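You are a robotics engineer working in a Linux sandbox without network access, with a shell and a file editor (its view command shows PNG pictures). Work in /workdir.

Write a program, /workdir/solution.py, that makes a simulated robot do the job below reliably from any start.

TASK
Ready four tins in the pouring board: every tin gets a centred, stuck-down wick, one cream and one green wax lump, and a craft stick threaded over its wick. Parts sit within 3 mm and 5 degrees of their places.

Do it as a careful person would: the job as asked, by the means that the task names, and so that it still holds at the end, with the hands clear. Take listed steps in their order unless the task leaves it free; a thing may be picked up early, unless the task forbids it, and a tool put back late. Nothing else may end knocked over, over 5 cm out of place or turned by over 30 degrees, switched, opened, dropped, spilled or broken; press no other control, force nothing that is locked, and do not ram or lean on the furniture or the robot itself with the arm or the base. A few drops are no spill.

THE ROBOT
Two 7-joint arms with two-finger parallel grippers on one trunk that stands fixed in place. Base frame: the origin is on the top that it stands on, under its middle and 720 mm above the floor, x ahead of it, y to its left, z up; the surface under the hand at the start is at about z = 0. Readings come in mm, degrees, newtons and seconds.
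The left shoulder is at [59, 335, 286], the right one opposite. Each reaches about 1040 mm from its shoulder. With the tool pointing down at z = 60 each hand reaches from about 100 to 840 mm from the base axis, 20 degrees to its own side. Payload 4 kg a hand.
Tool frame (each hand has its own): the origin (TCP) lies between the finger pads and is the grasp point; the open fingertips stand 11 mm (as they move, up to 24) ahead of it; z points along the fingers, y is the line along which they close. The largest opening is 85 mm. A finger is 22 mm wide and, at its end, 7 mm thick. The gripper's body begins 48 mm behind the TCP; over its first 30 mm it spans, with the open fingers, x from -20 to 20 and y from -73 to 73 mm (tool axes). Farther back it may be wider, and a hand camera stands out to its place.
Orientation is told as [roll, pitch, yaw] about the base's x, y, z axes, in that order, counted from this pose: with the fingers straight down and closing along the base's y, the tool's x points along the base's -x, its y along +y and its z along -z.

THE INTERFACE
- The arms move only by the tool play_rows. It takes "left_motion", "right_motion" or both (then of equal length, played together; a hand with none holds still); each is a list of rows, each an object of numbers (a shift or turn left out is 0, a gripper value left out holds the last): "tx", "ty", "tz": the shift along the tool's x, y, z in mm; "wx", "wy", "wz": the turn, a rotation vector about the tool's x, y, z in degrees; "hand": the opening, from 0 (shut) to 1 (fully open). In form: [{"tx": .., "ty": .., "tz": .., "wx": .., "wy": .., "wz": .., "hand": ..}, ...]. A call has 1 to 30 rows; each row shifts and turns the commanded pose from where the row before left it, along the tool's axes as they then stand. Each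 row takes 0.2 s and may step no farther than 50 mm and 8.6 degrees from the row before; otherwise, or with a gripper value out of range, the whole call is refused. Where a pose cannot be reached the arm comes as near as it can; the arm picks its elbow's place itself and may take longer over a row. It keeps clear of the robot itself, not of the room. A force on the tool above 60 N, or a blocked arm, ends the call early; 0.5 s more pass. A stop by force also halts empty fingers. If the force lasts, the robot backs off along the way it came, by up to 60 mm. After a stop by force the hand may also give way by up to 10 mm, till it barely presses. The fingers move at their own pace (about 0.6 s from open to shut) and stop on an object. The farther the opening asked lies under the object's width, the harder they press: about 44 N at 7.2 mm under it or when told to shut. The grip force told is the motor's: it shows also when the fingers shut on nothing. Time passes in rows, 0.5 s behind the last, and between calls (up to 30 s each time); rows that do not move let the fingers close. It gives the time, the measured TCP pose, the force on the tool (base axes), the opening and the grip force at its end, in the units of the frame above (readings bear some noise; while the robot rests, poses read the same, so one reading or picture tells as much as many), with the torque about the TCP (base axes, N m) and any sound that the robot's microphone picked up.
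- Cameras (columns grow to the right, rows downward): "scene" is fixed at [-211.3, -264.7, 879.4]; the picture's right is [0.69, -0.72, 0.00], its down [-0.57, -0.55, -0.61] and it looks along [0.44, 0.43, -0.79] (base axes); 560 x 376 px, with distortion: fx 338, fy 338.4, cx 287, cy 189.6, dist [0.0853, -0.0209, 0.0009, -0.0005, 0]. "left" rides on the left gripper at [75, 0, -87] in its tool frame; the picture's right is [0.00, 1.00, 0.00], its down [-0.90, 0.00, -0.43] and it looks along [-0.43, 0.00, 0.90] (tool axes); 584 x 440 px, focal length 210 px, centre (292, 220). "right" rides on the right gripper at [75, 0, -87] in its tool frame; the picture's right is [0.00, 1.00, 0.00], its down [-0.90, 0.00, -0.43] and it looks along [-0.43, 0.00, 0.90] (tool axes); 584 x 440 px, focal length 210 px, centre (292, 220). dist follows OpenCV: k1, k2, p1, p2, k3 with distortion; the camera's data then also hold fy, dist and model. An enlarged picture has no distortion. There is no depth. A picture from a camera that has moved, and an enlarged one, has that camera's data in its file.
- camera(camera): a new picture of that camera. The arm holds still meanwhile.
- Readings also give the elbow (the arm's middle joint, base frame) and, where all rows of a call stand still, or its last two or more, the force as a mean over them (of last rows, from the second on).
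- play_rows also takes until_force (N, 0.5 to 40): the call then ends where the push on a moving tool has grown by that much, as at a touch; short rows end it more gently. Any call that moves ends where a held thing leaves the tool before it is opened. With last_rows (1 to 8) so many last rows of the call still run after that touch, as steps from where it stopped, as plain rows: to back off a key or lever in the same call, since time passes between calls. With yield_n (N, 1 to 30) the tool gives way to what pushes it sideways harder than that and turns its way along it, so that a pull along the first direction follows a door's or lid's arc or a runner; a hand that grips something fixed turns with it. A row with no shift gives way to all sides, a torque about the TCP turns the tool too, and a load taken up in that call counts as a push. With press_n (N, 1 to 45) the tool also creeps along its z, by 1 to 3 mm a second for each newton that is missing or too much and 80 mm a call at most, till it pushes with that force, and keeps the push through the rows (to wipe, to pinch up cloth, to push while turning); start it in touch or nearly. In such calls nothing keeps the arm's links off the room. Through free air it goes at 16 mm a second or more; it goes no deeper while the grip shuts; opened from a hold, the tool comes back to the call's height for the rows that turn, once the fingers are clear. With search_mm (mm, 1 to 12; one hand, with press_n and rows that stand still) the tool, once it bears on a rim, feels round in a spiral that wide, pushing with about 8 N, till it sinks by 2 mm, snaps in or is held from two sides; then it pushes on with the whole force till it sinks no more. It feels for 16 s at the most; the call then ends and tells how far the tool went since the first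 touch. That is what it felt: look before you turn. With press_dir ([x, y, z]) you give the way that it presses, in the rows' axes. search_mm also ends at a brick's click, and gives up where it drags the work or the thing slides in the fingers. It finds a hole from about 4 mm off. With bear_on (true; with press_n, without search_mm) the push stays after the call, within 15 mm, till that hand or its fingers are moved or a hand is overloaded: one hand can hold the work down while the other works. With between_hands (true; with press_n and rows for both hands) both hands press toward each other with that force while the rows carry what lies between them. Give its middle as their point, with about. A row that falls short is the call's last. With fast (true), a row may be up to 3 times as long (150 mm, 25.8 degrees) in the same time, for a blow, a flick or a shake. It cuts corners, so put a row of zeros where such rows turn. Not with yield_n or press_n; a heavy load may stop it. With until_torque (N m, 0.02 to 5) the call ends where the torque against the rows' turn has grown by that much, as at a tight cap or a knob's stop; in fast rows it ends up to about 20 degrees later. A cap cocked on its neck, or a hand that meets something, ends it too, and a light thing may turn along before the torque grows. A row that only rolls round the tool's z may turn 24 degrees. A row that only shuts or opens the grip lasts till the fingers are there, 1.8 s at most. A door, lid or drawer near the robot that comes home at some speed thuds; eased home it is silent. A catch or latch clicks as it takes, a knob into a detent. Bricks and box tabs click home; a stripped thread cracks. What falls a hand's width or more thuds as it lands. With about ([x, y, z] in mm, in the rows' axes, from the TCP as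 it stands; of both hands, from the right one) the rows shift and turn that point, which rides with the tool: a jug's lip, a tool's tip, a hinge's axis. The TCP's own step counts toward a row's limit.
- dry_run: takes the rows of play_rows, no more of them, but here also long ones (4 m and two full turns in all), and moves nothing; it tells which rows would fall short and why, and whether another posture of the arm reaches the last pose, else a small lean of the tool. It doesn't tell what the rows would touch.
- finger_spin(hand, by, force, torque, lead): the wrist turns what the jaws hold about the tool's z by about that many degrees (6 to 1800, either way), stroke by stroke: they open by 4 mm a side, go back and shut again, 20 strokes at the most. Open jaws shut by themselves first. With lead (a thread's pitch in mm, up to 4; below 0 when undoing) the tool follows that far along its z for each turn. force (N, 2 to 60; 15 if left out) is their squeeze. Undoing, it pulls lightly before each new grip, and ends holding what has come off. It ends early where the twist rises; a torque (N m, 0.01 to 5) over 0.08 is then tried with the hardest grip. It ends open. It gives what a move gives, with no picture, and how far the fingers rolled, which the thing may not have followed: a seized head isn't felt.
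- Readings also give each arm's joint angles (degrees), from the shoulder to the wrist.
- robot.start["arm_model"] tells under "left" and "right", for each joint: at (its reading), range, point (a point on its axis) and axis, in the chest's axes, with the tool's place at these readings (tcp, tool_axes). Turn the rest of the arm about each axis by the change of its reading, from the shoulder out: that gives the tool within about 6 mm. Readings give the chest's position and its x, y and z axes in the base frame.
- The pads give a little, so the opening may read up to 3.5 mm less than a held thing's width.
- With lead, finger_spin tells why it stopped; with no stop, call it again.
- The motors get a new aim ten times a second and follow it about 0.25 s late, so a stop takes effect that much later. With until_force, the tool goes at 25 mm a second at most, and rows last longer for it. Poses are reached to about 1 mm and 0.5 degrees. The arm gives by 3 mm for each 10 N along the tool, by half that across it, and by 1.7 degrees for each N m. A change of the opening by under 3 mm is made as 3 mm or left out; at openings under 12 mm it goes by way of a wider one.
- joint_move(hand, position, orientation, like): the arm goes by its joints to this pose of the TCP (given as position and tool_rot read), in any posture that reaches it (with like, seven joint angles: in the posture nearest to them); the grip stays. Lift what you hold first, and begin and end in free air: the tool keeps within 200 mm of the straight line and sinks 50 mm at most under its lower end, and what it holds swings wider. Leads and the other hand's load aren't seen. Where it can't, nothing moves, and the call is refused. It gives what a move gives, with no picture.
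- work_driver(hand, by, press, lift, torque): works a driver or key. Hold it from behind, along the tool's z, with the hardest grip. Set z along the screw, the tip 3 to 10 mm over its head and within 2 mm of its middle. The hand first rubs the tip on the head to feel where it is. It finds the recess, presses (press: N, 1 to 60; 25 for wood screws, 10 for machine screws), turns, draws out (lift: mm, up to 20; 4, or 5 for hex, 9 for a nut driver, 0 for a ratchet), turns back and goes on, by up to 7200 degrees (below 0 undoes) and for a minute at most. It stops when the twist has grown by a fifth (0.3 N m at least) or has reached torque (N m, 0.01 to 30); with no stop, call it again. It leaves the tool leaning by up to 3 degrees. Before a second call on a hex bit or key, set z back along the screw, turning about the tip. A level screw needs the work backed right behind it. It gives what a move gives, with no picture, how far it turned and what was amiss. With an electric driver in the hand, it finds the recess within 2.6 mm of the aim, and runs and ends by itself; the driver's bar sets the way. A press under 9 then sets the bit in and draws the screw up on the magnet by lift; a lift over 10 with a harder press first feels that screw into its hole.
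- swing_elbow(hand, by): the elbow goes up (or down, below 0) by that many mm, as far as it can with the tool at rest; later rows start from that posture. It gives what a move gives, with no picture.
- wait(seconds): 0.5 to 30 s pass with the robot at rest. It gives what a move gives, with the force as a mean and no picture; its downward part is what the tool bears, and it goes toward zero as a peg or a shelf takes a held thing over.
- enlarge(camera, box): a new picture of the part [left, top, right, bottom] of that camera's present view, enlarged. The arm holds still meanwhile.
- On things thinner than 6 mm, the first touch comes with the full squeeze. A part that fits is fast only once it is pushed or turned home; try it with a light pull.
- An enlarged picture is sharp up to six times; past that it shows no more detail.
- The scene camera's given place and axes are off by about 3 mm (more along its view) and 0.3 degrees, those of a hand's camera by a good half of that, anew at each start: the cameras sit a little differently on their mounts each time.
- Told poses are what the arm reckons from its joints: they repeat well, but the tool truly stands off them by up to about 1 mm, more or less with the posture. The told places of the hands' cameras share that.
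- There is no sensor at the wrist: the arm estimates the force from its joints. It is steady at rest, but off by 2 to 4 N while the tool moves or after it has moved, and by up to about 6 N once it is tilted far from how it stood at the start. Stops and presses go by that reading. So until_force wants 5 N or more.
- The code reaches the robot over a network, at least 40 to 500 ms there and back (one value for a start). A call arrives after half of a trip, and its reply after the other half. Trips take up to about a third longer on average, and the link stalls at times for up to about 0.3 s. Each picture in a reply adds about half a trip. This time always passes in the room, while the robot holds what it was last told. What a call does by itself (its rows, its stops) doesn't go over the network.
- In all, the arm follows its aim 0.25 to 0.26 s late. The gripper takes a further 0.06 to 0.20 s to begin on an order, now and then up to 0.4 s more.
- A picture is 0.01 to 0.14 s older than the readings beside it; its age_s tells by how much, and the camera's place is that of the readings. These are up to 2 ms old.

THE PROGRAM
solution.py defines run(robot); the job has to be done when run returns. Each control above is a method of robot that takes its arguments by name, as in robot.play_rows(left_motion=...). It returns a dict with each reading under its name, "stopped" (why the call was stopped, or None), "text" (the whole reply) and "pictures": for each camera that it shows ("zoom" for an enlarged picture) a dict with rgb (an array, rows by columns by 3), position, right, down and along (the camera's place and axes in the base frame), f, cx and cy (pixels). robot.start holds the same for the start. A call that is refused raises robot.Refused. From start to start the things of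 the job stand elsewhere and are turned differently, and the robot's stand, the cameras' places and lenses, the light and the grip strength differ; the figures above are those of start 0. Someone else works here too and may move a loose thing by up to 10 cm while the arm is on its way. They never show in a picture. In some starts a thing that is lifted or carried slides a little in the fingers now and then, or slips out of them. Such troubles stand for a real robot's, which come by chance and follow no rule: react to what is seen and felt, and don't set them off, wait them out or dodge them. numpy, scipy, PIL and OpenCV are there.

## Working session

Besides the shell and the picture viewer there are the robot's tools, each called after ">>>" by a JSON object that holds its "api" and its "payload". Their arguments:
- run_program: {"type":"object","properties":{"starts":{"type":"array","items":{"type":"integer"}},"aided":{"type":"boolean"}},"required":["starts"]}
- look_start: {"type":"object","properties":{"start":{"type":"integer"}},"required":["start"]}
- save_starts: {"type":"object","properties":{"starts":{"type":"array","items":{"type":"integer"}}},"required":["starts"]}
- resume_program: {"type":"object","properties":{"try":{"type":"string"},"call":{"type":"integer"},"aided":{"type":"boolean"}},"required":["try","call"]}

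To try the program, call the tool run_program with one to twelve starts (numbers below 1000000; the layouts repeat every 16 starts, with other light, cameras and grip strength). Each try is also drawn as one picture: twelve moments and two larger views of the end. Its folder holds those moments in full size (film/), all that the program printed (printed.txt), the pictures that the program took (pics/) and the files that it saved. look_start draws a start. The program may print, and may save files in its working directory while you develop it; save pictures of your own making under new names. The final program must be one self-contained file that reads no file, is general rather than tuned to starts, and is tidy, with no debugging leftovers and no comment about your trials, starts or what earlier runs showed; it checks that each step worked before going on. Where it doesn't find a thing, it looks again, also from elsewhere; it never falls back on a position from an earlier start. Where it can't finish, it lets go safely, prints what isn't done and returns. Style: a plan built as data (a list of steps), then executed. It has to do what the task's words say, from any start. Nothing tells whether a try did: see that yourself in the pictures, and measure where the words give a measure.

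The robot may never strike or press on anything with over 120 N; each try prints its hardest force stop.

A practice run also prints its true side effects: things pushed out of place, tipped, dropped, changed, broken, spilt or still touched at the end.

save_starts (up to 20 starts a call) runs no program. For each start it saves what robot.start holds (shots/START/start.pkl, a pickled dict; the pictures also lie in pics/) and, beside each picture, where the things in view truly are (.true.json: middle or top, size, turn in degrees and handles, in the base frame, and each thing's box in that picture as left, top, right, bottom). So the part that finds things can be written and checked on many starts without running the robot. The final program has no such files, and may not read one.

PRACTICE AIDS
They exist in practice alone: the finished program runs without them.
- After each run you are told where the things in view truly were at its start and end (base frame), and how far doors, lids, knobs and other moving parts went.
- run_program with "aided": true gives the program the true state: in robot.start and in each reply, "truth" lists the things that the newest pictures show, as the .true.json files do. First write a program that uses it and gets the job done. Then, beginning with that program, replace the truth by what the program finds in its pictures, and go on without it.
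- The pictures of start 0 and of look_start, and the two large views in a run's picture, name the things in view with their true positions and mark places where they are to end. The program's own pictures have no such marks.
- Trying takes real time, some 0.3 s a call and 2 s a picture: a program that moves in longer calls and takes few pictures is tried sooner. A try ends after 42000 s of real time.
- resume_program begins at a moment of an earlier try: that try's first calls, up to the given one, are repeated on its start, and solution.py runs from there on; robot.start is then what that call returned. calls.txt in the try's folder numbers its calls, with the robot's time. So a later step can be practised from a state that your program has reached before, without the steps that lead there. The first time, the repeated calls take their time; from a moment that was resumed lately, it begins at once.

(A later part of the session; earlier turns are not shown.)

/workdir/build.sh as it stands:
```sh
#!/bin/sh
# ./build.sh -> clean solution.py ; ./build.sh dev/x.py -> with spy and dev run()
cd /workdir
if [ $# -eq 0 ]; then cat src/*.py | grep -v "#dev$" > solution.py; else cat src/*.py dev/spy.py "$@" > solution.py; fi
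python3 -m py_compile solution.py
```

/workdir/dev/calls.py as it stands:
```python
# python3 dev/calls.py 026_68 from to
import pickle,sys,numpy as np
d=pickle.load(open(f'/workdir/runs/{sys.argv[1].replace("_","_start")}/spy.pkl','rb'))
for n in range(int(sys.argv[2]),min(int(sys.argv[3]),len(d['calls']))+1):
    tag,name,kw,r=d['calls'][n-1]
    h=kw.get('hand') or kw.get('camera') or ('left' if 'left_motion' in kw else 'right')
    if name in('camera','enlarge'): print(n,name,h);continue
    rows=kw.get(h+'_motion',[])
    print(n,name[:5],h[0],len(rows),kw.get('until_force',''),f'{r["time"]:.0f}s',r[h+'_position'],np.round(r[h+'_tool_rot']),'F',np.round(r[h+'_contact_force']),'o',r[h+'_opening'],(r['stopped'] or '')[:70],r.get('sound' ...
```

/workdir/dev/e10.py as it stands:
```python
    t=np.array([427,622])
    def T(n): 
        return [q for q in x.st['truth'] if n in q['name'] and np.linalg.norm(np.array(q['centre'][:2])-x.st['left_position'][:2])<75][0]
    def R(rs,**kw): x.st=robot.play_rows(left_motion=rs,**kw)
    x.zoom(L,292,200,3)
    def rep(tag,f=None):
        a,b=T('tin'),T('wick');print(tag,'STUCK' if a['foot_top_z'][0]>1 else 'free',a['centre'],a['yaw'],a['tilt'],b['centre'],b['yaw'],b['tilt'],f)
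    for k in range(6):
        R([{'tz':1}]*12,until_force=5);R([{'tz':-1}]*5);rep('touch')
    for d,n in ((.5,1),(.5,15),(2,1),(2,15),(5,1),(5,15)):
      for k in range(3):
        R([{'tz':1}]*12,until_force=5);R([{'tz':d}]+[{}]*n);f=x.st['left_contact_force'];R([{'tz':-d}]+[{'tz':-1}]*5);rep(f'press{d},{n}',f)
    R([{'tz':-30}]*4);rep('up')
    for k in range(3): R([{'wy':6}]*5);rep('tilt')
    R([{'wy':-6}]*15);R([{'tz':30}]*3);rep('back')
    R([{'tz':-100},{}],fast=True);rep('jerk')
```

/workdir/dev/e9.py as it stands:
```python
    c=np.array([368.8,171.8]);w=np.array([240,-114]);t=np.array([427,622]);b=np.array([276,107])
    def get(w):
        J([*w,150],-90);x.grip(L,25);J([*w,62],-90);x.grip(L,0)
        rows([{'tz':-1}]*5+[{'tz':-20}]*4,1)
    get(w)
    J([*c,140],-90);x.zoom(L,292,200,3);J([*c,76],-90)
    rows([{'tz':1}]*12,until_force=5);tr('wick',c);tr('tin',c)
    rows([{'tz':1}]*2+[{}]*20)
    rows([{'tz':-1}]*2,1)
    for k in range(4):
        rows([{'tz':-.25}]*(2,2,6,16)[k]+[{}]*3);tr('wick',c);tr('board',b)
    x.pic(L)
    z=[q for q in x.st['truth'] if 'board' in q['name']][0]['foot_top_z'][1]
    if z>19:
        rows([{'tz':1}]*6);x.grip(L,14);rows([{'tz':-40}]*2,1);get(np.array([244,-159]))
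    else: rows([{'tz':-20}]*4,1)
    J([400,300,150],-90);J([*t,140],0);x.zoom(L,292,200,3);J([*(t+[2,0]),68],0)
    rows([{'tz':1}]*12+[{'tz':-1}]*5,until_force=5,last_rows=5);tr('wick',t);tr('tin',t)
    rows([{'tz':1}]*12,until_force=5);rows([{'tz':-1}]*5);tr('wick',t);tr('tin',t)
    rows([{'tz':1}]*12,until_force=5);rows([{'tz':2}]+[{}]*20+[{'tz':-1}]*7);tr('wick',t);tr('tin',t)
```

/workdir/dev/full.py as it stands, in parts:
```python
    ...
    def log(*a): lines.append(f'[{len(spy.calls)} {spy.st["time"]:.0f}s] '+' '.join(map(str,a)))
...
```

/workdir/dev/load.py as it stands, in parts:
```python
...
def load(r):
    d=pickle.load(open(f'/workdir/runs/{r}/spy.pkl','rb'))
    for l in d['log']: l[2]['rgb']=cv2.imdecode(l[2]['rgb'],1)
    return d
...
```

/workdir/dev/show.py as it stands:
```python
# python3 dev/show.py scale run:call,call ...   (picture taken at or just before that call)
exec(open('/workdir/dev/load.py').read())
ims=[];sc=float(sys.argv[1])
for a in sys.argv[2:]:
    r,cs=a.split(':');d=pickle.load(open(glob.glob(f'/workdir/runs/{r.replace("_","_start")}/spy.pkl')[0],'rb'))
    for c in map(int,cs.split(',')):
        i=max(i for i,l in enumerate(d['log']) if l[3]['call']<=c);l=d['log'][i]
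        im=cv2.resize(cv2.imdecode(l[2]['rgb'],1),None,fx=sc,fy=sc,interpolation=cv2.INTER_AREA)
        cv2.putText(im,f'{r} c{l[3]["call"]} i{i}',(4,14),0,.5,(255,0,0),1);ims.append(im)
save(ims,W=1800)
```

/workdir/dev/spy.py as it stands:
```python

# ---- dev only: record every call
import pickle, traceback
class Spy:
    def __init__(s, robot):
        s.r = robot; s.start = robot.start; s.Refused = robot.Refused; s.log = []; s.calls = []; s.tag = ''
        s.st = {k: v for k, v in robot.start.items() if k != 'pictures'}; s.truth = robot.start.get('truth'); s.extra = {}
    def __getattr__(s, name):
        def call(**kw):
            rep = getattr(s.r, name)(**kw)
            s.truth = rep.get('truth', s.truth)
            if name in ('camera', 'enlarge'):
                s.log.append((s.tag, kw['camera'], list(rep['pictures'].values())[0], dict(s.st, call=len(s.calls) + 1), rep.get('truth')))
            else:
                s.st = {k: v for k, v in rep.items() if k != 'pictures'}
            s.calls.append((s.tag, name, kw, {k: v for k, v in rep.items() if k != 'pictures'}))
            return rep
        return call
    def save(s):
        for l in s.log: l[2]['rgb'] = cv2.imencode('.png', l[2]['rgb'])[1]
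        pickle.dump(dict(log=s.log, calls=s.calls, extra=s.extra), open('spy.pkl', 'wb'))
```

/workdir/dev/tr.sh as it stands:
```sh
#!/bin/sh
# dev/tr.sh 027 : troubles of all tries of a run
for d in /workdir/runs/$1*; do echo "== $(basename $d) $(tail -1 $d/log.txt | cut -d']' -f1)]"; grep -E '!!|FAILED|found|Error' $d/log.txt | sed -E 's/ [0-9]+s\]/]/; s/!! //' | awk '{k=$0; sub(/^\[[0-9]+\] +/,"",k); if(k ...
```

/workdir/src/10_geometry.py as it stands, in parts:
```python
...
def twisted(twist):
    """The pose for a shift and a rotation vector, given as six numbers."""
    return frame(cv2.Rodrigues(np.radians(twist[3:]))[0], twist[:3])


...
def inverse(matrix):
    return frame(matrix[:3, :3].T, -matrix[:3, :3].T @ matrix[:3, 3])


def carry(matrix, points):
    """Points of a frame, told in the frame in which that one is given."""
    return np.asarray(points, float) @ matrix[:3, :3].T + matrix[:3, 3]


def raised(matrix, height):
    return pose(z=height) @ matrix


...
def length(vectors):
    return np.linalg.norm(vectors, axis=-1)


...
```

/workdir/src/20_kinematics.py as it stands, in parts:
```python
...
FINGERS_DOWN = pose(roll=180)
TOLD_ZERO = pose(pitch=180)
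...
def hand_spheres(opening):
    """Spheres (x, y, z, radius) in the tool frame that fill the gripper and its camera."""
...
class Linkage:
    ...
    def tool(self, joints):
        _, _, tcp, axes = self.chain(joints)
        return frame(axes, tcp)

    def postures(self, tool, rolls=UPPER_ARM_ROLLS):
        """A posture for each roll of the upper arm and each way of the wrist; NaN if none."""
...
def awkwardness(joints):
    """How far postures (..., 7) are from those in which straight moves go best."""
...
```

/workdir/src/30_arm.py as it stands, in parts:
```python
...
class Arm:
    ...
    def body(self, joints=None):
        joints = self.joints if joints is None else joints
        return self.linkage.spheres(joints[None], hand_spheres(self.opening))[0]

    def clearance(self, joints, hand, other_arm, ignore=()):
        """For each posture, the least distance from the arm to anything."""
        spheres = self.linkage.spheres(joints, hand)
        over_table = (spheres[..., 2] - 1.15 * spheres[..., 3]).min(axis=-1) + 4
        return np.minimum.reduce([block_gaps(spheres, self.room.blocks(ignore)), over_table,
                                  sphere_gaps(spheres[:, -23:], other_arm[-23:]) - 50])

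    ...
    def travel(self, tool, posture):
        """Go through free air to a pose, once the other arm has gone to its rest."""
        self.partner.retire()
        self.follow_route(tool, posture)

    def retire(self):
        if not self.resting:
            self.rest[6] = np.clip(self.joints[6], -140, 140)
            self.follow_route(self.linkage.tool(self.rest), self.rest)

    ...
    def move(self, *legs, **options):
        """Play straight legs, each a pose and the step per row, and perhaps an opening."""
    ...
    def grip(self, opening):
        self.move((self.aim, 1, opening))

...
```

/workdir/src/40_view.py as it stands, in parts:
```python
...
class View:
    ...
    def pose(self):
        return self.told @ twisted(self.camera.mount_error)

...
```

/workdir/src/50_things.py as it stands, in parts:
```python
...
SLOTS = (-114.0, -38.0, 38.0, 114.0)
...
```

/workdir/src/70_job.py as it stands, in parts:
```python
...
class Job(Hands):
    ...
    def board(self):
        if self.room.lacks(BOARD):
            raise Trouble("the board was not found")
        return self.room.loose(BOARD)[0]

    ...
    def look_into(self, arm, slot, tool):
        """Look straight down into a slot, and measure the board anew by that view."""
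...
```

View /workdir/pics/m.png

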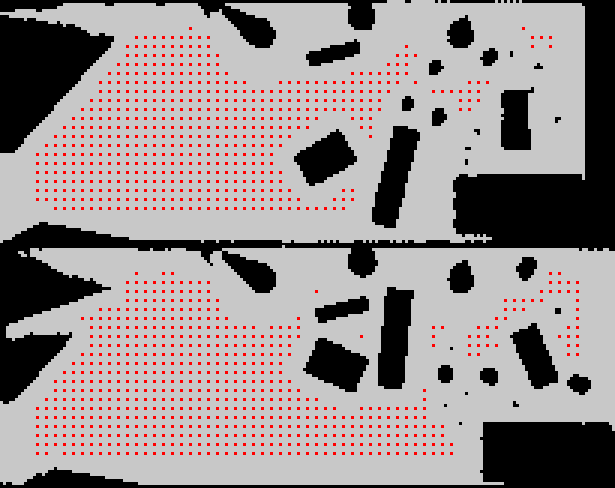

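```bash
cd /workdir && cat > /tmp/a.py <<'E'
exec(open('/workdir/dev/load.py').read())
D=[]
for r in sorted(glob.glob('runs/027*')):
    d=pickle.load(open(r+'/spy.pkl','rb'));aim={};last={}
    for n,(tag,name,kw,a) in enumerate(d['calls'],1):
        if name not in('joint_move','play_rows'): continue
        h=kw.get('hand') or ('left' if 'left_motion' in kw else 'right')
        T=pose(*a[h+'_position'],*a[h+'_tool_rot'][::-1])@TOLD_ZERO;prev=aim.get(h)
        if name=='joint_move': aim[h]=pose(*kw['position'],*kw['orientation'][::-1])@TOLD_ZERO
        elif prev is not None:
            for row in kw[h+'_motion']: aim[h]=aim[h]@twisted(np.array([row[k] for k in 'tx ty tz wx wy wz'.split()]))
        if a['stopped']: aim[h]=None
        if aim.get(h) is None: last[h]=None;continue
        e=(T-aim[h])[:3,3]
        if last.get(h) is not None and abs(a[h+'_contact_force'][2])<6:
            D.append((r[-2:],n,name=='joint_move',(aim[h]-prev)[:3,3],last[h],e))
            if r[-2:]=='67' and 627<=n<=634 or r[-2:]=='67' and 651<=n<=660: print(n,*D[-1][3::2])
        last[h]=e
M=np.array([x[3] for x in D]);P=np.array([x[4] for x in D]);Eo=np.array([x[5] for x in D]);J=np.array([x[2] for x in D])
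for nm,s in (('joint',J),('small',~J&(length(M)<2)&(length(M)>.05)),('still',~J&(length(M)<.05)),('down',~J&(M[:,2]<-5)&(length(M[:,:2])<3)),('up',~J&(M[:,2]>5)&(length(M[:,:2])<3))):
    X=np.c_[M[s][:,:2].ravel(),P[s][:,:2].ravel()];y=Eo[s][:,:2].ravel();c=np.linalg.lstsq(X,y,rcond=None)[0]
    print(nm,s.sum(),'rms',np.sqrt((Eo[s]**2).mean(0)),'coef',c,'resid',(X@c-y).std().round(2),'95%',np.percentile(length(Eo[s][:,:2]),95).round(2))
E
python3 /tmp/a.py
```

```text
627 [  8.14  70.07 -15.38] [ 0.09  0.25 -0.62]
629 [  0.6   -0.14 -13.22] [ 0.29 -0.6  -0.3 ]
630 [-0.16  0.5   0.25] [0.15 0.59 0.05]
631 [ 0.05 -0.88 -0.24] [ 0.1  -0.23 -0.11]
632 [0.08 0.5  0.09] [-0.39  0.17 -0.09]
633 [ 0.37 -0.21  0.01] [-0.26 -0.42 -0.2 ]
634 [0.   0.42 0.09] [-0.26 -0.74 -0.18]
651 [  7.96  70.48 -15.38] [ 0.12  0.53 -0.82]
653 [  0.77   0.37 -13.22] [ 0.25  0.67 -0.2 ]
654 [-0.25 -0.5   0.16] [-0.2   0.36  0.44]
655 [ 0.31  0.14 -0.48] [-0.61  0.12 -0.59]
656 [0.4  0.25 0.73] [-0.21  0.77 -0.12]
657 [-0.25 -0.5  -0.24] [-0.05 -0.63 -0.38]
658 [-0.17  1.02  0.16] [ 0.32  0.04 -0.25]
joint 1139 rms [0.34 0.35 0.34] coef [0.   0.13] resid 0.33 95% 0.84
small 380 rms [0.35 0.41 0.38] coef [0.39 0.49] resid 0.36 95% 0.93
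still 498 rms [0.26 0.29 0.4 ] coef [-10.92   0.67] resid 0.18 95% 0.68
down 413 rms [0.31 0.33 0.59] coef [-0.04  0.2 ] resid 0.32 95% 0.85
up 194 rms [0.32 0.34 0.52] coef [9.63e+10 1.27e-01] resid 0.33 95% 0.79
```

```bash
cd /workdir && cat > dev/near.py <<'E'
# python3 dev/near.py 027_67 x y radius from to : truth near a point when it changes
import pickle,sys,numpy as np
d=pickle.load(open(f'/workdir/runs/{sys.argv[1].replace("_","_start")}/spy.pkl','rb'));x,y,r,a,b=map(float,sys.argv[2:7]);seen=set()
for n,c in enumerate(d['calls'],1):
    if a<=n<=b:
        o=[(t['name'].split()[-1] if 'lump' not in t['name'] else t['name'][:5],*map(int,t['centre']),int(t['yaw']),t['tilt']) for t in c[3].get('truth',[]) if np.hypot(t['centre'][0]-x,t['centre'][1]-y)<r and (len(sys.argv)<8 or sys.argv[7] in t['name'])]
        o=[t for t in o if t not in seen];seen|=set(o)
        if o: print(n,*o)
E
python3 dev/near.py 027_67 367 96 14 200 700; python3 dev/show.py .75 027_67:626,628,650,663
```

```text
200 ('tin', 367, 97, 28, -130, 0)
332 ('soy w', 379, 95, 89, -97, 0)
333 ('soy w', 379, 95, 61, -97, 0)
334 ('soy w', 380, 95, 62, -97, 0)
374 ('tin', 367, 96, 28, -130, 0)
497 ('green', 354, 97, 90, 173, 0)
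498 ('green', 354, 98, 61, 173, 0)
537 ('wick', 370, 96, 45, 52, 3)
627 ('stick', 367, 97, 96, 174, 0)
629 ('stick', 367, 96, 83, 174, 0)
630 ('stick', 367, 97, 83, 174, 0)
635 ('stick', 368, 97, 79, 174, 0)
636 ('stick', 367, 96, 115, 174, 0)
637 ('stick', 367, 97, 49, 174, 0)
640 ('wick', 368, 96, 44, 52, 0)
651 ('stick', 367, 96, 95, 174, 0)
652 ('stick', 367, 96, 96, 174, 0)
653 ('stick', 368, 97, 83, 174, 0)
655 ('stick', 367, 96, 82, 174, 0)
657 ('stick', 368, 95, 83, 174, 0)
659 ('stick', 368, 96, 49, 174, 0) ('stick', 368, 96, 53, 174, 0)
660 ('stick', 367, 96, 49, 174, 0) ('stick', 367, 96, 51, 174, 0)
```

View /workdir/pics/m.png

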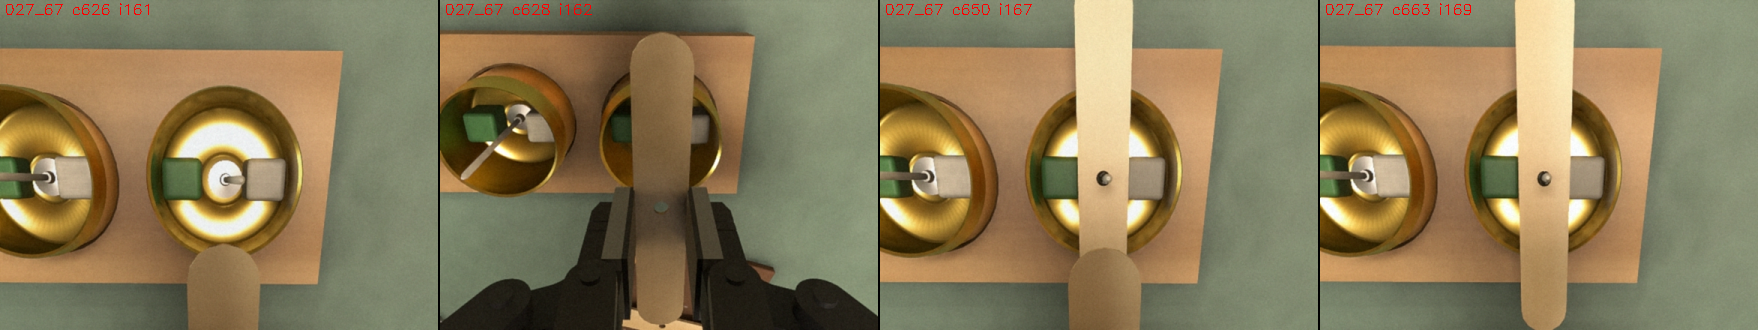

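```bash
cd /workdir && sed -n '/09 wick/,/10 wick/p' runs/027_start67/log.txt | cut -c1-120; grep -E "inspected" runs/027_start67/log.txt | head -9 | cut -d' ' -f1 | tr '\n' ' '; python3 - <<'E'
import pickle,glob,numpy as np
for r in sorted(glob.glob('runs/027*')):
    d=pickle.load(open(r+'/spy.pkl','rb'));seen=set();o=[]
    for n,c in enumerate(d['calls'],1):
        for t in c[3].get('truth',[]):
            k=(round(t['yaw']/3),t['tilt'])
            if 'wick' in t['name'] and 43<=t['centre'][2]<=46 and t['tilt']>0 and k not in seen: seen.add(k);o.append((n,*map(int,t['centre'][:2]),t['tilt']))
    print(r,o)
E
```

```text
[203 354s] 09 wick in tin 1
[210 364s]   measure [ 172.9 -133.6    4.     0.     0.     0. ] 0.9
[216 372s]   took left cost 10 grip 0 open 2.4 inhand [-0.  -0.   0.3 -0.   0.1 -0.2]
[218 375s]   board [253.6 109.9 173.6] [100  95]
[220 377s]   hold [-0.   0.1  0.6] 0.79
[225 389s]   let go [-0.8  0.5  0.1  0.1  0.3 14.8]
[227 390s]   board [253.6 109.9 173.6] [100  98]
[227 390s]   inspected [-0.6 -0.2  0.   0.   0.   0. ] 1.0
[227 390s] 10 wick in tin 2
[227 [256 [284 [315 [346 [377 [409 [478 [505 runs/027_start64 [(274, 557, 101, 1), (427, 557, 102, 1)]
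runs/027_start65 []
runs/027_start67 [(537, 370, 96, 3)]
runs/027_start68 []
runs/027_start70 [(251, 249, 122, 1), (339, 293, -101, 1)]
runs/027_start71 []
```

```bash
cd /workdir && python3 dev/show.py .6 027_67:227,330,346,495,505; python3 dev/calls.py 027_67 331 345 | cut -c1-100
```

```text
331 enlarge left
332 play_ l 1  534s [366.2, 96.4, 109.0] [  0.   0. 174.] F [ 1.  0. -2.] o 16.0  
333 play_ l 2  535s [366.5, 96.0, 80.7] [  0.   0. 174.] F [ 0.  0. -1.] o 16.0  
334 play_ l 1  536s [367.1, 96.8, 82.2] [  0.   0. 174.] F [ 2.  1. -2.] o 16.0  
335 play_ l 9 7 538s [370.5, 95.9, 45.2] [  0.   0. 174.] F [ 1. -1. -1.] o 16.0  
336 play_ l 1  539s [370.2, 96.0, 43.9] [  0.   0. 174.] F [-0. -0. -1.] o 16.0  
337 play_ l 1  540s [370.1, 96.0, 45.1] [  0.   0. 174.] F [-1. -0. -2.] o 16.0  
338 play_ l 1  541s [370.4, 95.9, 43.8] [  0.   0. 174.] F [-0. -0. -2.] o 16.0  
339 play_ l 1  542s [370.3, 97.5, 45.1] [  0.   0. 174.] F [ 0. -0. -2.] o 16.0  
340 play_ l 2  543s [370.3, 95.7, 43.9] [  0.   0. 174.] F [ 1.  1. -0.] o 16.0  
341 play_ l 1  544s [369.4, 96.6, 45.2] [  0.   0. 174.] F [ 1.  1. -1.] o 16.0  
342 play_ l 6 6.0 545s [370.2, 96.1, 40.4] [  0.   0. 174.] F [ 0. -0.  1.] o 16.0  
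343 play_ l 1  547s [370.0, 96.2, 38.9] [  0.   0. 174.] F [ 0.  1. -1.] o 19.2  
344 play_ l 7  549s [370.6, 96.9, 123.6] [  0.   0. 174.] F [ 2. -1. -2.] o 19.2  
345 joint l 0  550s [290.7, 105.0, 131.6] [  0.   0. 174.] F [ 2.  1. -1.] o 19.2  
```

View /workdir/pics/m.png

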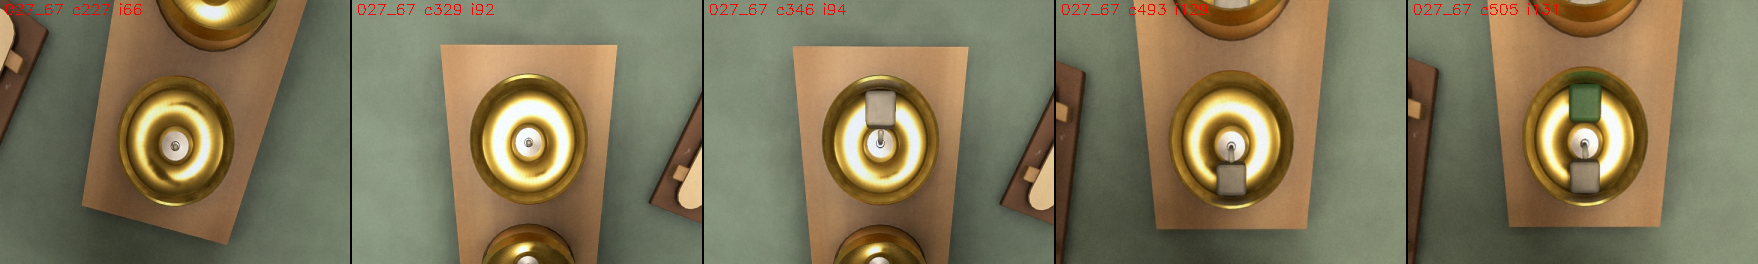

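```bash
cd /workdir && cat > dev/res.py <<'E'
# python3 dev/res.py 027_65 step [first [last]] > dev/r.py ; ./build.sh dev/full.py dev/r.py ; prints call number to stderr
import pickle,sys
d=pickle.load(open(f'/workdir/runs/{sys.argv[1].replace("_","_start")}/spy.pkl','rb'));a=list(map(int,sys.argv[2:]));n,s=d['extra']['states'][a[0]]
print(f'RESUME=({a[1] if len(a)>1 else a[0]},{s!r})');print(n,file=sys.stderr)
if len(a)>2: print(f'LAST={a[2]}')
E
cat > dev/tilt.py <<'E'
def after(job,spy,log):
    B=job.board.pose;best=None
    for arm in job.arms:
        for slot in (1,2):
            for turn in (45,135,225,315):
                for sg in (1,-1):
                    g=B@pose(SLOTS[slot],0,38,turn)@FINGERS_DOWN;P=B@pose(z=130)
                    way=[raised(g,90),g,raised(g,110)]+[P@pose(roll=sg*a)@inverse(P)@raised(g,110) for a in (20,40,60)]
                    Q=np.array([arm.linkage.postures(t)[0] for t in way])
                    if np.isfinite(Q).all() and np.abs(np.diff(Q,axis=0)).max()<45 and arm.clearance(Q,hand_spheres(60),arm.partner.body(arm.partner.rest),job.room.things).min()>5:
                        c=awkwardness(Q).max()+100*arm.resting
                        if best is None or c<best[0]: best=(c,arm,way,Q[0])
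    _,arm,way,q=best
    def wicks(tag):
        for c in ('left','right','scene'):
            r=spy.camera(camera=c);b=[t for t in r['truth'] if 'pouring' in t['name']]
            log(tag,c,[t['tilt'] for t in b],[(carry(inverse(arm.tool@inverse(way[1])@B),t['centre']).round().tolist(),t['tilt']) for t in r['truth'] if 'wick' in t['name'] and 'foot' in t['name']])
    arm.grip(68);arm.travel(way[0],q);arm.move((way[1],10));arm.grip(50);wicks('flat')
    arm.move((way[2],8));arm.move(*[(t,8) for t in way[3:]]);spy.wait(seconds=3);wicks('tilted')
    arm.move(*[(t,8) for t in way[4:1:-1]]);arm.move((raised(way[1],1),8));arm.grip(68);arm.move((way[0],10))
    for s in range(4): job.look_into(arm,s,arm.aim)
    arm.retire()
E
python3 dev/res.py 027_65 24 25 > dev/r.py; ./build.sh dev/full.py dev/r.py dev/tilt.py
```

```text
621
```

>>> {"api": "resume_program", "payload": {"try": "027_start65", "call": 648, "aided": true}}

```text
start 65: the program ran to its end; ended at 1055 s after 26 calls; force stops 0; side effects: none; picture: runs/028_start65/film.png
truly, at the start (base frame, mm): pouring board middle [393.0, 220.0, 9.0], turned -30.0 degrees; small gold tin middle [798.0, 402.0, 20.0], turned -14.0 degrees; sticky-footed wick middle [205.0, 207.0, 37.0], turned -72.0 degrees; soy wax lump middle [424.0, 455.0, 9.0], turned -88.0 degrees; green wax lump middle [600.0, 423.0, 9.0], turned -163.0 degrees; drilled craft stick middle [324.0, 69.0, 15.0], turned -129.0 degrees; small gold tin middle [612.0, 534.0, 20.0], turned -9.0 degrees; sticky-footed wick middle [162.0, 193.0, 37.0], turned -72.0 degrees; soy wax lump middle [587.0, 687.0, 9.0], turned -123.0 degrees; green wax lump middle [713.0, 527.0, 15.0], turned 174.0 degrees; drilled craft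 stick middle [294.0, 32.0, 15.0], turned -129.0 degrees; small gold tin middle [616.0, 307.0, 20.0], turned -87.0 degrees; sticky-footed wick middle [118.0, 179.0, 37.0], turned -72.0 degrees; soy wax lump middle [493.0, 536.0, 9.0], turned -170.0 degrees; green wax lump middle [767.0, 513.0, 15.0], turned -26.0 degrees; drilled craft stick middle [263.0, -5.0, 15.0], turned -129.0 degrees
truly, at the end (base frame, mm): pouring board middle [394.0, 220.0, 9.0], turned -29.0 degrees; small gold tin middle [294.0, 275.0, 28.0], turned -163.0 degrees; sticky-footed wick middle [505.0, 187.0, 45.0], turned -11.0 degrees; soy wax lump middle [444.0, 197.0, 20.0], turned -118.0 degrees; green wax lump middle [483.0, 176.0, 20.0], turned 66.0 degrees; drilled craft stick middle [506.0, 189.0, 49.0], turned -28.0 degrees; small gold tin middle [362.0, 238.0, 28.0], turned -83.0 degrees; sticky-footed wick middle [439.0, 220.0, 43.0], turned -101.0 degrees; soy wax lump middle [310.0, 270.0, 19.0], turned 153.0 degrees; green wax lump middle [351.0, 251.0, 19.0], turned -119.0 degrees; drilled craft stick middle [296.0, 276.0, 49.0], turned -29.0 degrees; small gold tin middle [494.0, 165.0, 28.0], turned -116.0 degrees; sticky-footed wick middle [374.0, 260.0, 45.0], turned -101.0 degrees; soy wax lump middle [377.0, 243.0, 19.0], turned 133.0 degrees; green wax lump middle [288.0, 290.0, 19.0], turned 50.0 degrees; drilled craft stick middle [375.0, 261.0, 49.0], turned -29.0 degrees
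```

```bash
cd /workdir && cut -c1-220 runs/028_start65/log.txt | head -8; python3 dev/show.py .6 028_65:18,20,22,24; grep -E "inspected|let go" runs/027_start65/log.txt | cut -c1-70 | sed -n '5,12p;30,40p'
```

```text
[5 1023s] flat left [0] [([-114.0, 0.0, 45.0], 0), ([-40.0, -1.0, 45.0], 0), ([37.0, -1.0, 44.0], 0)]
[6 1023s] flat right [0] [([-114.0, 0.0, 45.0], 0), ([-40.0, -1.0, 45.0], 0), ([37.0, -1.0, 44.0], 0)]
[7 1023s] flat scene [0] [([-114.0, 0.0, 45.0], 0), ([-40.0, -1.0, 45.0], 0), ([37.0, -1.0, 44.0], 0)]
[11 1034s] tilted left [60] [([-112.0, -24.0, 45.0], 83), ([-39.0, -22.0, 43.0], 92), ([38.0, -24.0, 45.0], 70)]
[12 1034s] tilted right [60] [([-112.0, -24.0, 45.0], 83), ([-39.0, -22.0, 43.0], 92), ([38.0, -24.0, 45.0], 70)]
[13 1034s] tilted scene [60] [([-112.0, -24.0, 45.0], 83), ([-39.0, -22.0, 43.0], 92), ([38.0, -24.0, 45.0], 70)]
[19 1045s]   board [394.6 219.8 151.2] [94 77]
[21 1047s]   board [395.  219.3 151.2] [90 76]
[208 346s]   let go [ -0.8  -0.3   0.4   0.1  -0.1 -90.3]
[210 348s]   inspected [-0.3 -0.3  0.   0.   0.   0. ] 1.0
[236 392s]   let go [  0.1  -0.7  -1.    0.    0.1 135. ]
[238 394s]   inspected [-0.9 -0.1  0.   0.   0.   0. ] 1.0
[261 434s]   let go [ -0.2  -0.3  -1.2  -0.   -0.1 135.2]
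[263 437s]   inspected [-0.7 -0.5  0.   0.   0.   0. ] 1.0
[285 479s]   let go [ -0.7  -0.5  -0.8  -0.1   0.  135.3]
[287 482s]   inspected [-1.4 -0.3  0.   0.   0.   0. ] 0.84
[567 904s]   let go [ -0.6  -0.1   0.8  -0.5  -0.2 179.8]
[569 905s]   inspected [-0.2  0.1  0.   0.   0.  -0.1] 0.92
[594 937s]   let go [  -0.5    0.7    1.1    0.    -0.3 -179.8]
[596 939s]   inspected [-0.3  0.4  0.   0.   0.  -0. ] 0.91
[619 971s]   let go [ -0.3  -0.3   1.    0.2  -0.2 179.9]
[621 973s]   inspected [-0.2 -0.   0.   0.   0.  -0.4] 0.98
[646 1008s]   let go [  -0.4    0.5    0.2    0.2   -0.2 -179.8]
[648 1010s]   inspected [-0.5  0.3  0.   0.   0.   0.1] 0.92
```

View /workdir/pics/m.png

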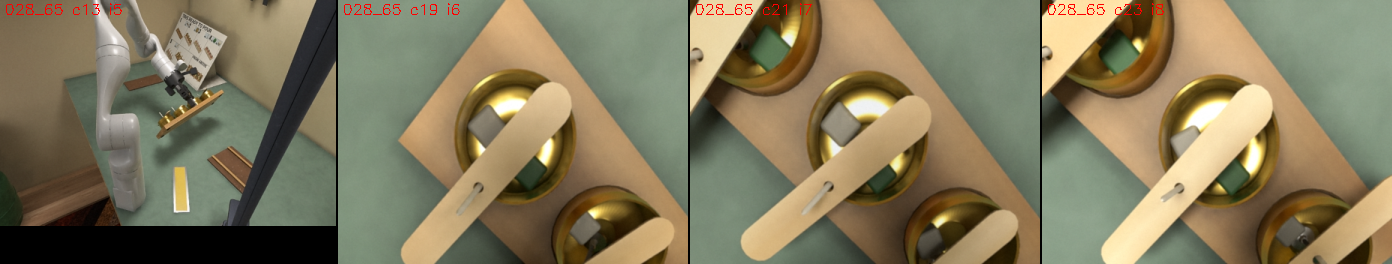

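```bash
cd /workdir && for n in 205 233 258 282; do python3 dev/calls.py 027_65 $n $((n+3)) | cut -c1-110; done; sed -i 's/for c in (.left.,.right.,.scene.):/for c in ("scene",):/' dev/tilt.py; python3 dev/res.py 027_65 13 25 > dev/r.py; ./build.sh dev/full.py dev/r.py dev/tilt.py; cat dev/e12.py | head -30
```

```text
205 play_ l 13 6.0 339s [495.5, 167.9, 81.9] [   0.  -15. -120.] F [-0.  0.  2.] o 2.3 stopped in row 9 (left 
206 play_ l 16  342s [495.9, 167.8, 81.9] [   0.  -15. -120.] F [-2.  1. 12.] o 2.3  
207 play_ l 1  344s [495.7, 167.9, 81.8] [   0.  -15. -120.] F [-0.  0.  2.] o 14.0  
208 play_ l 8  346s [494.7, 167.9, 166.0] [   0.  -15. -120.] F [ 1.  1. -1.] o 14.0  
233 play_ l 13 6.0 384s [429.0, 198.0, 81.5] [  0. -15. 106.] F [ 0. -0.  2.] o 2.3 stopped in row 9 (left han
234 play_ l 16  388s [429.3, 197.9, 81.4] [  0. -15. 106.] F [-2.  1. 13.] o 2.3  
235 play_ l 1  390s [429.2, 197.9, 81.4] [  0. -15. 106.] F [0. 0. 1.] o 14.0  
236 play_ l 8  392s [429.2, 197.5, 167.3] [  0. -15. 106.] F [-0.  0.  0.] o 14.0  
258 play_ l 13 6.0 427s [363.2, 235.8, 81.7] [  0. -15. 105.] F [ 1. -1.  1.] o 2.3 stopped in row 9 (left han
259 play_ l 16  431s [363.4, 235.7, 81.7] [  0. -15. 106.] F [-1. -0. 13.] o 2.3  
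260 play_ l 1  432s [363.4, 235.6, 81.6] [  0. -15. 105.] F [ 1. -1.  0.] o 14.0  
261 play_ l 8  434s [363.2, 235.2, 167.4] [  0. -15. 105.] F [ 1.  0. -0.] o 14.0  
282 play_ l 13 6.0 472s [296.9, 272.7, 81.6] [  0. -15. 106.] F [ 0. -0.  1.] o 2.3 stopped in row 8 (left han
283 play_ l 16  476s [297.1, 272.5, 81.5] [  0. -15. 106.] F [-1. -0. 15.] o 2.3  
284 play_ l 1  477s [297.1, 272.4, 81.5] [  0. -15. 106.] F [ 0. -0.  0.] o 14.0  
285 play_ l 8  479s [296.0, 272.3, 166.3] [  0. -15. 106.] F [-1.  0. -1.] o 14.0  
    t=np.array([520.5,70.5])
    def T(n): 
        return min([q for q in x.st['truth'] if n in q['name']],key=lambda q:np.linalg.norm(np.array(q['centre'][:2])-t))
    def R(rs,**kw): x.st=robot.play_rows(left_motion=rs,**kw)
    def Q(rs,**kw): x.st=robot.play_rows(right_motion=rs,**kw)
    x.zoom(L,292,150,3);R([{}])
    O={'hand':.16}
    def touch(n=12): R([{'tz':1}]*n,until_force=6);return x.st['left_position'][2]
    def p1(): z=touch();R([{'tz':2},{},{},{},{},O]);return z
    def p2(): z=touch();R([O]);return z
    def p3(): z=touch();R([{'tz':2},{},{},{},{'tz':-2},{},{},O]);return z
    def p4(): z=touch();R([{'tz':5}]+[{}]*15+[O]);return z
    def p6():
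        p2();R([{'hand':.07}]);R([{'tz':15}]*3);z=touch();R([{'tz':1.5},{},{},{},{},{'tz':-3}]);return z
    def p7(): x.go(L,[*t,75.8],down(-140));z=x.st['left_position'][2];R([O]+[{}]*10);return z
    for k in range(5):
      for f in (p1,p2,p3,p4,p6,p7):
        b=T('wick')
        if b['tilt']>8: print('fell');return
        x.go(L,[*b['centre'][:2],120],down(-140));x.go(L,[*b['centre'][:2],75],down(-140));R([{'hand':0}]+[{'tz':-1}]*5+[{'tz':-10}])
        x.go(L,[*t,85],down(-140));x.go(L,[*t,80],down(-140));z=f();R([{'tz':-40}]*3)
        x.go(L,[*t,200],down(-140))
        Q([{'tx':34.6,'tz':-20}]*2+[{'wz':15}]*4+[{}]*2);a,b=T('tin'),T('wick')
        d=np.linalg.norm(np.array(a['centre'])-b['centre'])
        print(f.__name__,z,'STUCK' if d<19 and abs(a['tilt']-b['tilt'])<3 else 'free',a['tilt'],b['tilt'])
        Q([{'wz':-15}]*4+[{'tx':-34.6,'tz':20}]*2)287
```

>>> {"api": "resume_program", "payload": {"try": "027_start65", "call": 287, "aided": true}}

```text
start 65: the program ran to its end; ended at 519 s after 22 calls; force stops 0; side effects: none; picture: runs/029_start65/film.png
truly, at the start (base frame, mm): pouring board middle [393.0, 220.0, 9.0], turned -30.0 degrees; small gold tin middle [798.0, 402.0, 20.0], turned -14.0 degrees; sticky-footed wick middle [205.0, 207.0, 37.0], turned -72.0 degrees; soy wax lump middle [424.0, 455.0, 9.0], turned -88.0 degrees; green wax lump middle [600.0, 423.0, 9.0], turned -163.0 degrees; drilled craft stick middle [324.0, 69.0, 15.0], turned -129.0 degrees; small gold tin middle [612.0, 534.0, 20.0], turned -9.0 degrees; sticky-footed wick middle [162.0, 193.0, 37.0], turned -72.0 degrees; soy wax lump middle [587.0, 687.0, 9.0], turned -123.0 degrees; green wax lump middle [713.0, 527.0, 15.0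], turned 174.0 degrees; drilled craft stick middle [294.0, 32.0, 15.0], turned -129.0 degrees; small gold tin middle [616.0, 307.0, 20.0], turned -87.0 degrees; sticky-footed wick middle [118.0, 179.0, 37.0], turned -72.0 degrees; soy wax lump middle [493.0, 536.0, 9.0], turned -170.0 degrees; green wax lump middle [767.0, 513.0, 15.0], turned -26.0 degrees; drilled craft stick middle [263.0, -5.0, 15.0], turned -129.0 degrees
truly, at the end (base frame, mm): pouring board middle [394.0, 220.0, 9.0], turned -30.0 degrees; small gold tin middle [295.0, 277.0, 28.0], turned -164.0 degrees; soy wax lump middle [424.0, 455.0, 9.0], turned -88.0 degrees; green wax lump middle [600.0, 423.0, 9.0], turned -163.0 degrees; drilled craft stick middle [324.0, 69.0, 15.0], turned -129.0 degrees; small gold tin middle [362.0, 239.0, 28.0], turned -84.0 degrees; sticky-footed wick middle [436.0, 218.0, 45.0], turned -104.0 degrees; soy wax lump middle [587.0, 687.0, 9.0], turned -123.0 degrees; green wax lump middle [713.0, 527.0, 15.0], turned 174.0 degrees; drilled craft stick middle [294.0, 32.0, 15.0], turned -129.0 degrees; small gold tin middle [493.0, 164.0, 28.0], turned -116.0 degrees; sticky-footed wick middle [371.0, 255.0, 44.0], turned -89.0 degrees; soy wax lump middle [493.0, 536.0, 9.0], turned -170.0 degrees; green wax lump middle [767.0, 513.0, 15.0], turned -26.0 degrees; drilled craft stick middle [263.0, -5.0, 15.0], turned -129.0 degrees; small gold tin middle [428.0, 201.0, 28.0], turned -107.0 degrees
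```

```bash
cd /workdir && cut -c1-220 runs/029_start65/log.txt | head -3
```

```text
[5 489s] flat scene [0] [([-114.0, -0.0, 45.0], 0), ([-39.0, 1.0, 45.0], 0), ([38.0, -1.0, 44.0], 0)]
[9 499s] tilted scene [60] [([-114.0, -24.0, 46.0], 70), ([-37.0, -25.0, 45.0], 70), ([38.0, -25.0, 45.0], 70)]
[15 510s]   board [394.3 219.6 150.5] [100  94]
```

```bash
cd /workdir && for r in 010 011 012 013 014 015 016 017 018; do echo "== $r"; head -c 900 runs/${r}_start4/printed.txt | cut -c1-150 | head -14; done; tail -12 dev/e9.py; tail -9 dev/e10.py
```

```text
== 010
grip 25 24.8 0.2 [239.7, -114.4, 149.7] [-0.9, -0.3, -0.1] None
grip 0 2.4 36.5 [240.1, -114.4, 61.7] [-0.8, 0.2, 0.3] None
{'tz': -1} 9 [240.5, -114.6, 147.3] [-0.4, -0.5, 0.1] 2.4  []
{'tz': 1} 12 [369.1, 172.3, 69.2] [-0.2, -0.4, -0.4] 2.4 ): the force on the tool changed by as muc []
   T wick [369.0, 173.0, 45.0] 5.0 0 [11.0, 78.0]
{'tz': 0.5} 10 [369.2, 172.2, 69.2] [-1.0, 0.2, 4.7] 2.4  []
   T wick [369.0, 173.0, 45.0] 6.0 0 [11.0, 78.0]
{'tz': -1.5} 3 [369.3, 172.3, 70.2] [0.3, 0.1, -1.2] 2.4  []
   T wick [369.0, 173.0, 46.0] 6.0 0 [12.0, 79.0]
{'tz': 1.0} 10 [369.2, 172.5, 68.9] [-3.0, 1.0, 9.2] 2.4  []
   T wick [369.0, 173.0, 45.0] 6.0 0 [11.0, 78.0]
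{'tz': -1.5} 3 [369.1, 172.4, 70.2] [-1.7, -1.2, -0.8] 2.4  []
   T wick [369.0, 173.0, 46.0] 6.0 0 [12.0, 79.0]
{'tz': 1.5} 10 [368.7, 171.5, 69.0] [-3.8, 0.4, 18.0] 2.4  []
== 011
grip 25 24.8 0.1 [239.9, -114.1, 150.1] [-0.5, -1.1, 0.0] None
grip 0 2.4 36.8 [240.0, -114.2, 62.2] [-0.7, 0.1, 0.4] None
{'tz': 1} 12 [427.5, 622.2, 61.2] [-0.3, -0.2, 0.5] 2.4 ): the force on the tool changed by as muc []
   T wick [427.0, 622.0, 36.0] 96.0 0 [3.0, 70.0]
{'tz': 0.0} 24 [427.5, 622.2, 61.3] [-0.2, -0.2, 0.3] 2.4  []
   T wick [426.0, 622.0, 41.0] 96.0 0 [7.0, 74.0]
   T tin [426.0, 622.0, 24.0] -130.0 0 [4.0, 44.0]
{'tz': 0.75} 24 [427.3, 622.5, 61.3] [-2.8, -1.7, 6.4] 2.4  []
   T wick [426.0, 622.0, 39.0] 97.0 0 [6.0, 73.0]
   T tin [426.0, 622.0, 23.0] -129.0 0 [3.0, 43.0]
{'tz': 1.75} 24 [427.1, 622.6, 61.4] [-4.5, -2.9, 16.4] 2.4  []
   T wick [426.0, 622.0, 38.0] 98.0 0 [5.0, 72.0]
   T tin [426.0, 622.0, 22.0] -129.0 0 [2.0, 42.0]
   T tin [426.0, 622.0, 99.0] -128.0 0 [78.0, 119.0]
== 012
grip 25 24.8 0.1 [239.9, -114.1, 150.1] [-0.5, -1.1, 0.0] None
grip 0 2.4 36.8 [240.0, -114.2, 62.2] [-0.6, 0.1, 0.3] None
{'tz': 1} 12 [368.7, 171.6, 69.4] [-0.2, -0.7, 0.5] 2.4 ): the force on the tool changed by as muc []
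   T wick [369.0, 172.0, 45.0] 5.0 0 [11.0, 78.0]
   T tin [369.0, 172.0, 28.0] 40.0 0 [8.0, 48.0]
{'tz': 1} 22 [368.8, 171.6, 69.3] [-1.1, -0.1, 5.3] 2.4  []
{'tz': -0.25} 5 [368.8, 171.6, 69.3] [-0.1, -0.7, 0.2] 2.4  []
   T wick [369.0, 172.0, 45.0] 6.0 0 [11.0, 78.0]
   T board [276.0, 107.0, 9.0] 35.0 0 [0.0, 17.0]
{'tz': -0.25} 5 [368.5, 171.7, 70.3] [0.4, 0.0, -1.4] 2.4  []
   T wick [369.0, 172.0, 45.0] 6.0 0 [12.0, 79.0]
   T board [276.0, 107.0, 9.0] 35.0 0 [0.0, 17.0]
{'tz': -0.25} 9 [368.4, 171.5, 71.2] [-0.3, 0.2, 0.4] 2.4  []
   T wick [369.0, 172.0, 46.0] 6.0 0 [13.0, 80.0]
== 013
touch STUCK [426.0, 622.0, 25.0] -128.0 0 [428.0, 622.0, 41.0] 101.0 0 None
touch STUCK [426.0, 622.0, 25.0] -121.0 0 [428.0, 622.0, 41.0] 109.0 0 None
touch STUCK [426.0, 621.0, 25.0] -120.0 0 [428.0, 622.0, 41.0] 109.0 0 None
touch STUCK [427.0, 622.0, 25.0] -120.0 0 [429.0, 622.0, 41.0] 109.0 0 None
touch STUCK [427.0, 622.0, 25.0] -120.0 0 [429.0, 622.0, 41.0] 109.0 0 None
touch STUCK [427.0, 622.0, 25.0] -120.0 0 [429.0, 622.0, 41.0] 109.0 0 None
press0.5,1 STUCK [426.0, 622.0, 25.0] -120.0 0 [429.0, 622.0, 41.0] 109.0 0 [0.0, -1.0, 0.4]
press0.5,1 STUCK [426.0, 621.0, 25.0] -120.0 0 [428.0, 622.0, 41.0] 110.0 0 [-0.9, -0.2, -0.2]
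press0.5,1 STUCK [427.0, 622.0, 25.0] -120.0 0 [429.0, 622.0, 41.0] 110.0 0 [0.7, 0.2, 1.1]
press0.5,15 STUCK [427.0, 622.0, 25.0] -120.0 0 [429.0, 622.0, 41.0] 110.0 0 [-1.9, 0.5, 0.2]
press0.5,15 STUCK [426.0, 621.0, 25.0] -119.0 0 [428.0, 622.0, 41.0] 1
== 014
refused it found no way there; nothing moved
refused it found no way there; nothing moved
refused it found no way there; nothing moved
open pressing 5N 187.9 tilts 0 0 312.1
refused it found no way there; nothing moved
open pressing 5N 65.4 tilts 0 0 312.1
refused it found no way there; nothing moved
open pressing 5N 66.3 tilts 0 0 312.1
refused it found no way there; nothing moved
open pressing 5N 66.2 tilts 0 0 312.1
refused it found no way there; nothing moved
open pressing 5N 66.0 tilts 0 0 312.1
refused it found no way there; nothing moved
open at touch 66.0 tilts 0 0 313.4
== 015
refused it found no way there; nothing moved
[441.2, 23.3, 109.5] [447.4, -69.2, 55.5] 44.8 {'name': 'small gold tin', 'centre': [369.0, 172.0, 28.0], 'size': [59.0, 59.0, 40.0], 'yaw': 40.0, 'ti
open pressing 5N 98.7 tilts 0 0 167.4
== 016
[520.3, 70.8, 90.3] [520.1, 70.0, 21.8] 47.2 {'name': 'small gold tin', 'centre': [369.0, 172.0, 28.0], 'size': [59.0, 59.0, 40.0], 'yaw': 40.0, 'tilt
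open pressing 5N 72.8 tilts 0 0 183.2
== 017
[519.5, 70.3, 90.1] [519.8, 69.4, 21.8] 57.9 {'name': 'small gold tin', 'centre': [521.0, 71.0, 20.0], 'size': [59.0, 59.0, 40.0], 'yaw': 143.0, 'tilt
open pressing 5N (74.9, ' the force on the to') tilts 51 51 16.2
open pressing 5N (79.9, 'the force on the too') tilts 51 51 17.1
open pressing 5N (75.0, 'the force on the too') tilts 52 62 30.5
== 018
p1 75.6 free 52 62
p2 75.4 free 52 62
p3 75.4 free 52 62
p4 75.7 STUCK 52 52
p6 69.8 free 53 63
p7 75.6 free 53 64
p1 75.4 STUCK 53 53
p2 74.7 free 53 63
p3 75.2 free 53 63
p4 74.9 STUCK 53 53
p6 64.8 free 55 65
p7 76.6 free 55 64
p1 76.0 STUCK 55 55
p2 75.1 free 54 64
    rows([{'tz':-1}]*2,1)
    for k in range(4):
        rows([{'tz':-.25}]*(2,2,6,16)[k]+[{}]*3);tr('wick',c);tr('board',b)
    x.pic(L)
    z=[q for q in x.st['truth'] if 'board' in q['name']][0]['foot_top_z'][1]
    if z>19:
        rows([{'tz':1}]*6);x.grip(L,14);rows([{'tz':-40}]*2,1);get(np.array([244,-159]))
    else: rows([{'tz':-20}]*4,1)
    J([400,300,150],-90);J([*t,140],0);x.zoom(L,292,200,3);J([*(t+[2,0]),68],0)
    rows([{'tz':1}]*12+[{'tz':-1}]*5,until_force=5,last_rows=5);tr('wick',t);tr('tin',t)
    rows([{'tz':1}]*12,until_force=5);rows([{'tz':-1}]*5);tr('wick',t);tr('tin',t)
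    rows([{'tz':1}]*12,until_force=5);rows([{'tz':2}]+[{}]*20+[{'tz':-1}]*7);tr('wick',t);tr('tin',t)
    for k in range(6):
        R([{'tz':1}]*12,until_force=5);R([{'tz':-1}]*5);rep('touch')
    for d,n in ((.5,1),(.5,15),(2,1),(2,15),(5,1),(5,15)):
      for k in range(3):
        R([{'tz':1}]*12,until_force=5);R([{'tz':d}]+[{}]*n);f=x.st['left_contact_force'];R([{'tz':-d}]+[{'tz':-1}]*5);rep(f'press{d},{n}',f)
    R([{'tz':-30}]*4);rep('up')
    for k in range(3): R([{'wy':6}]*5);rep('tilt')
    R([{'wy':-6}]*15);R([{'tz':30}]*3);rep('back')
    R([{'tz':-100},{}],fast=True);rep('jerk')
```

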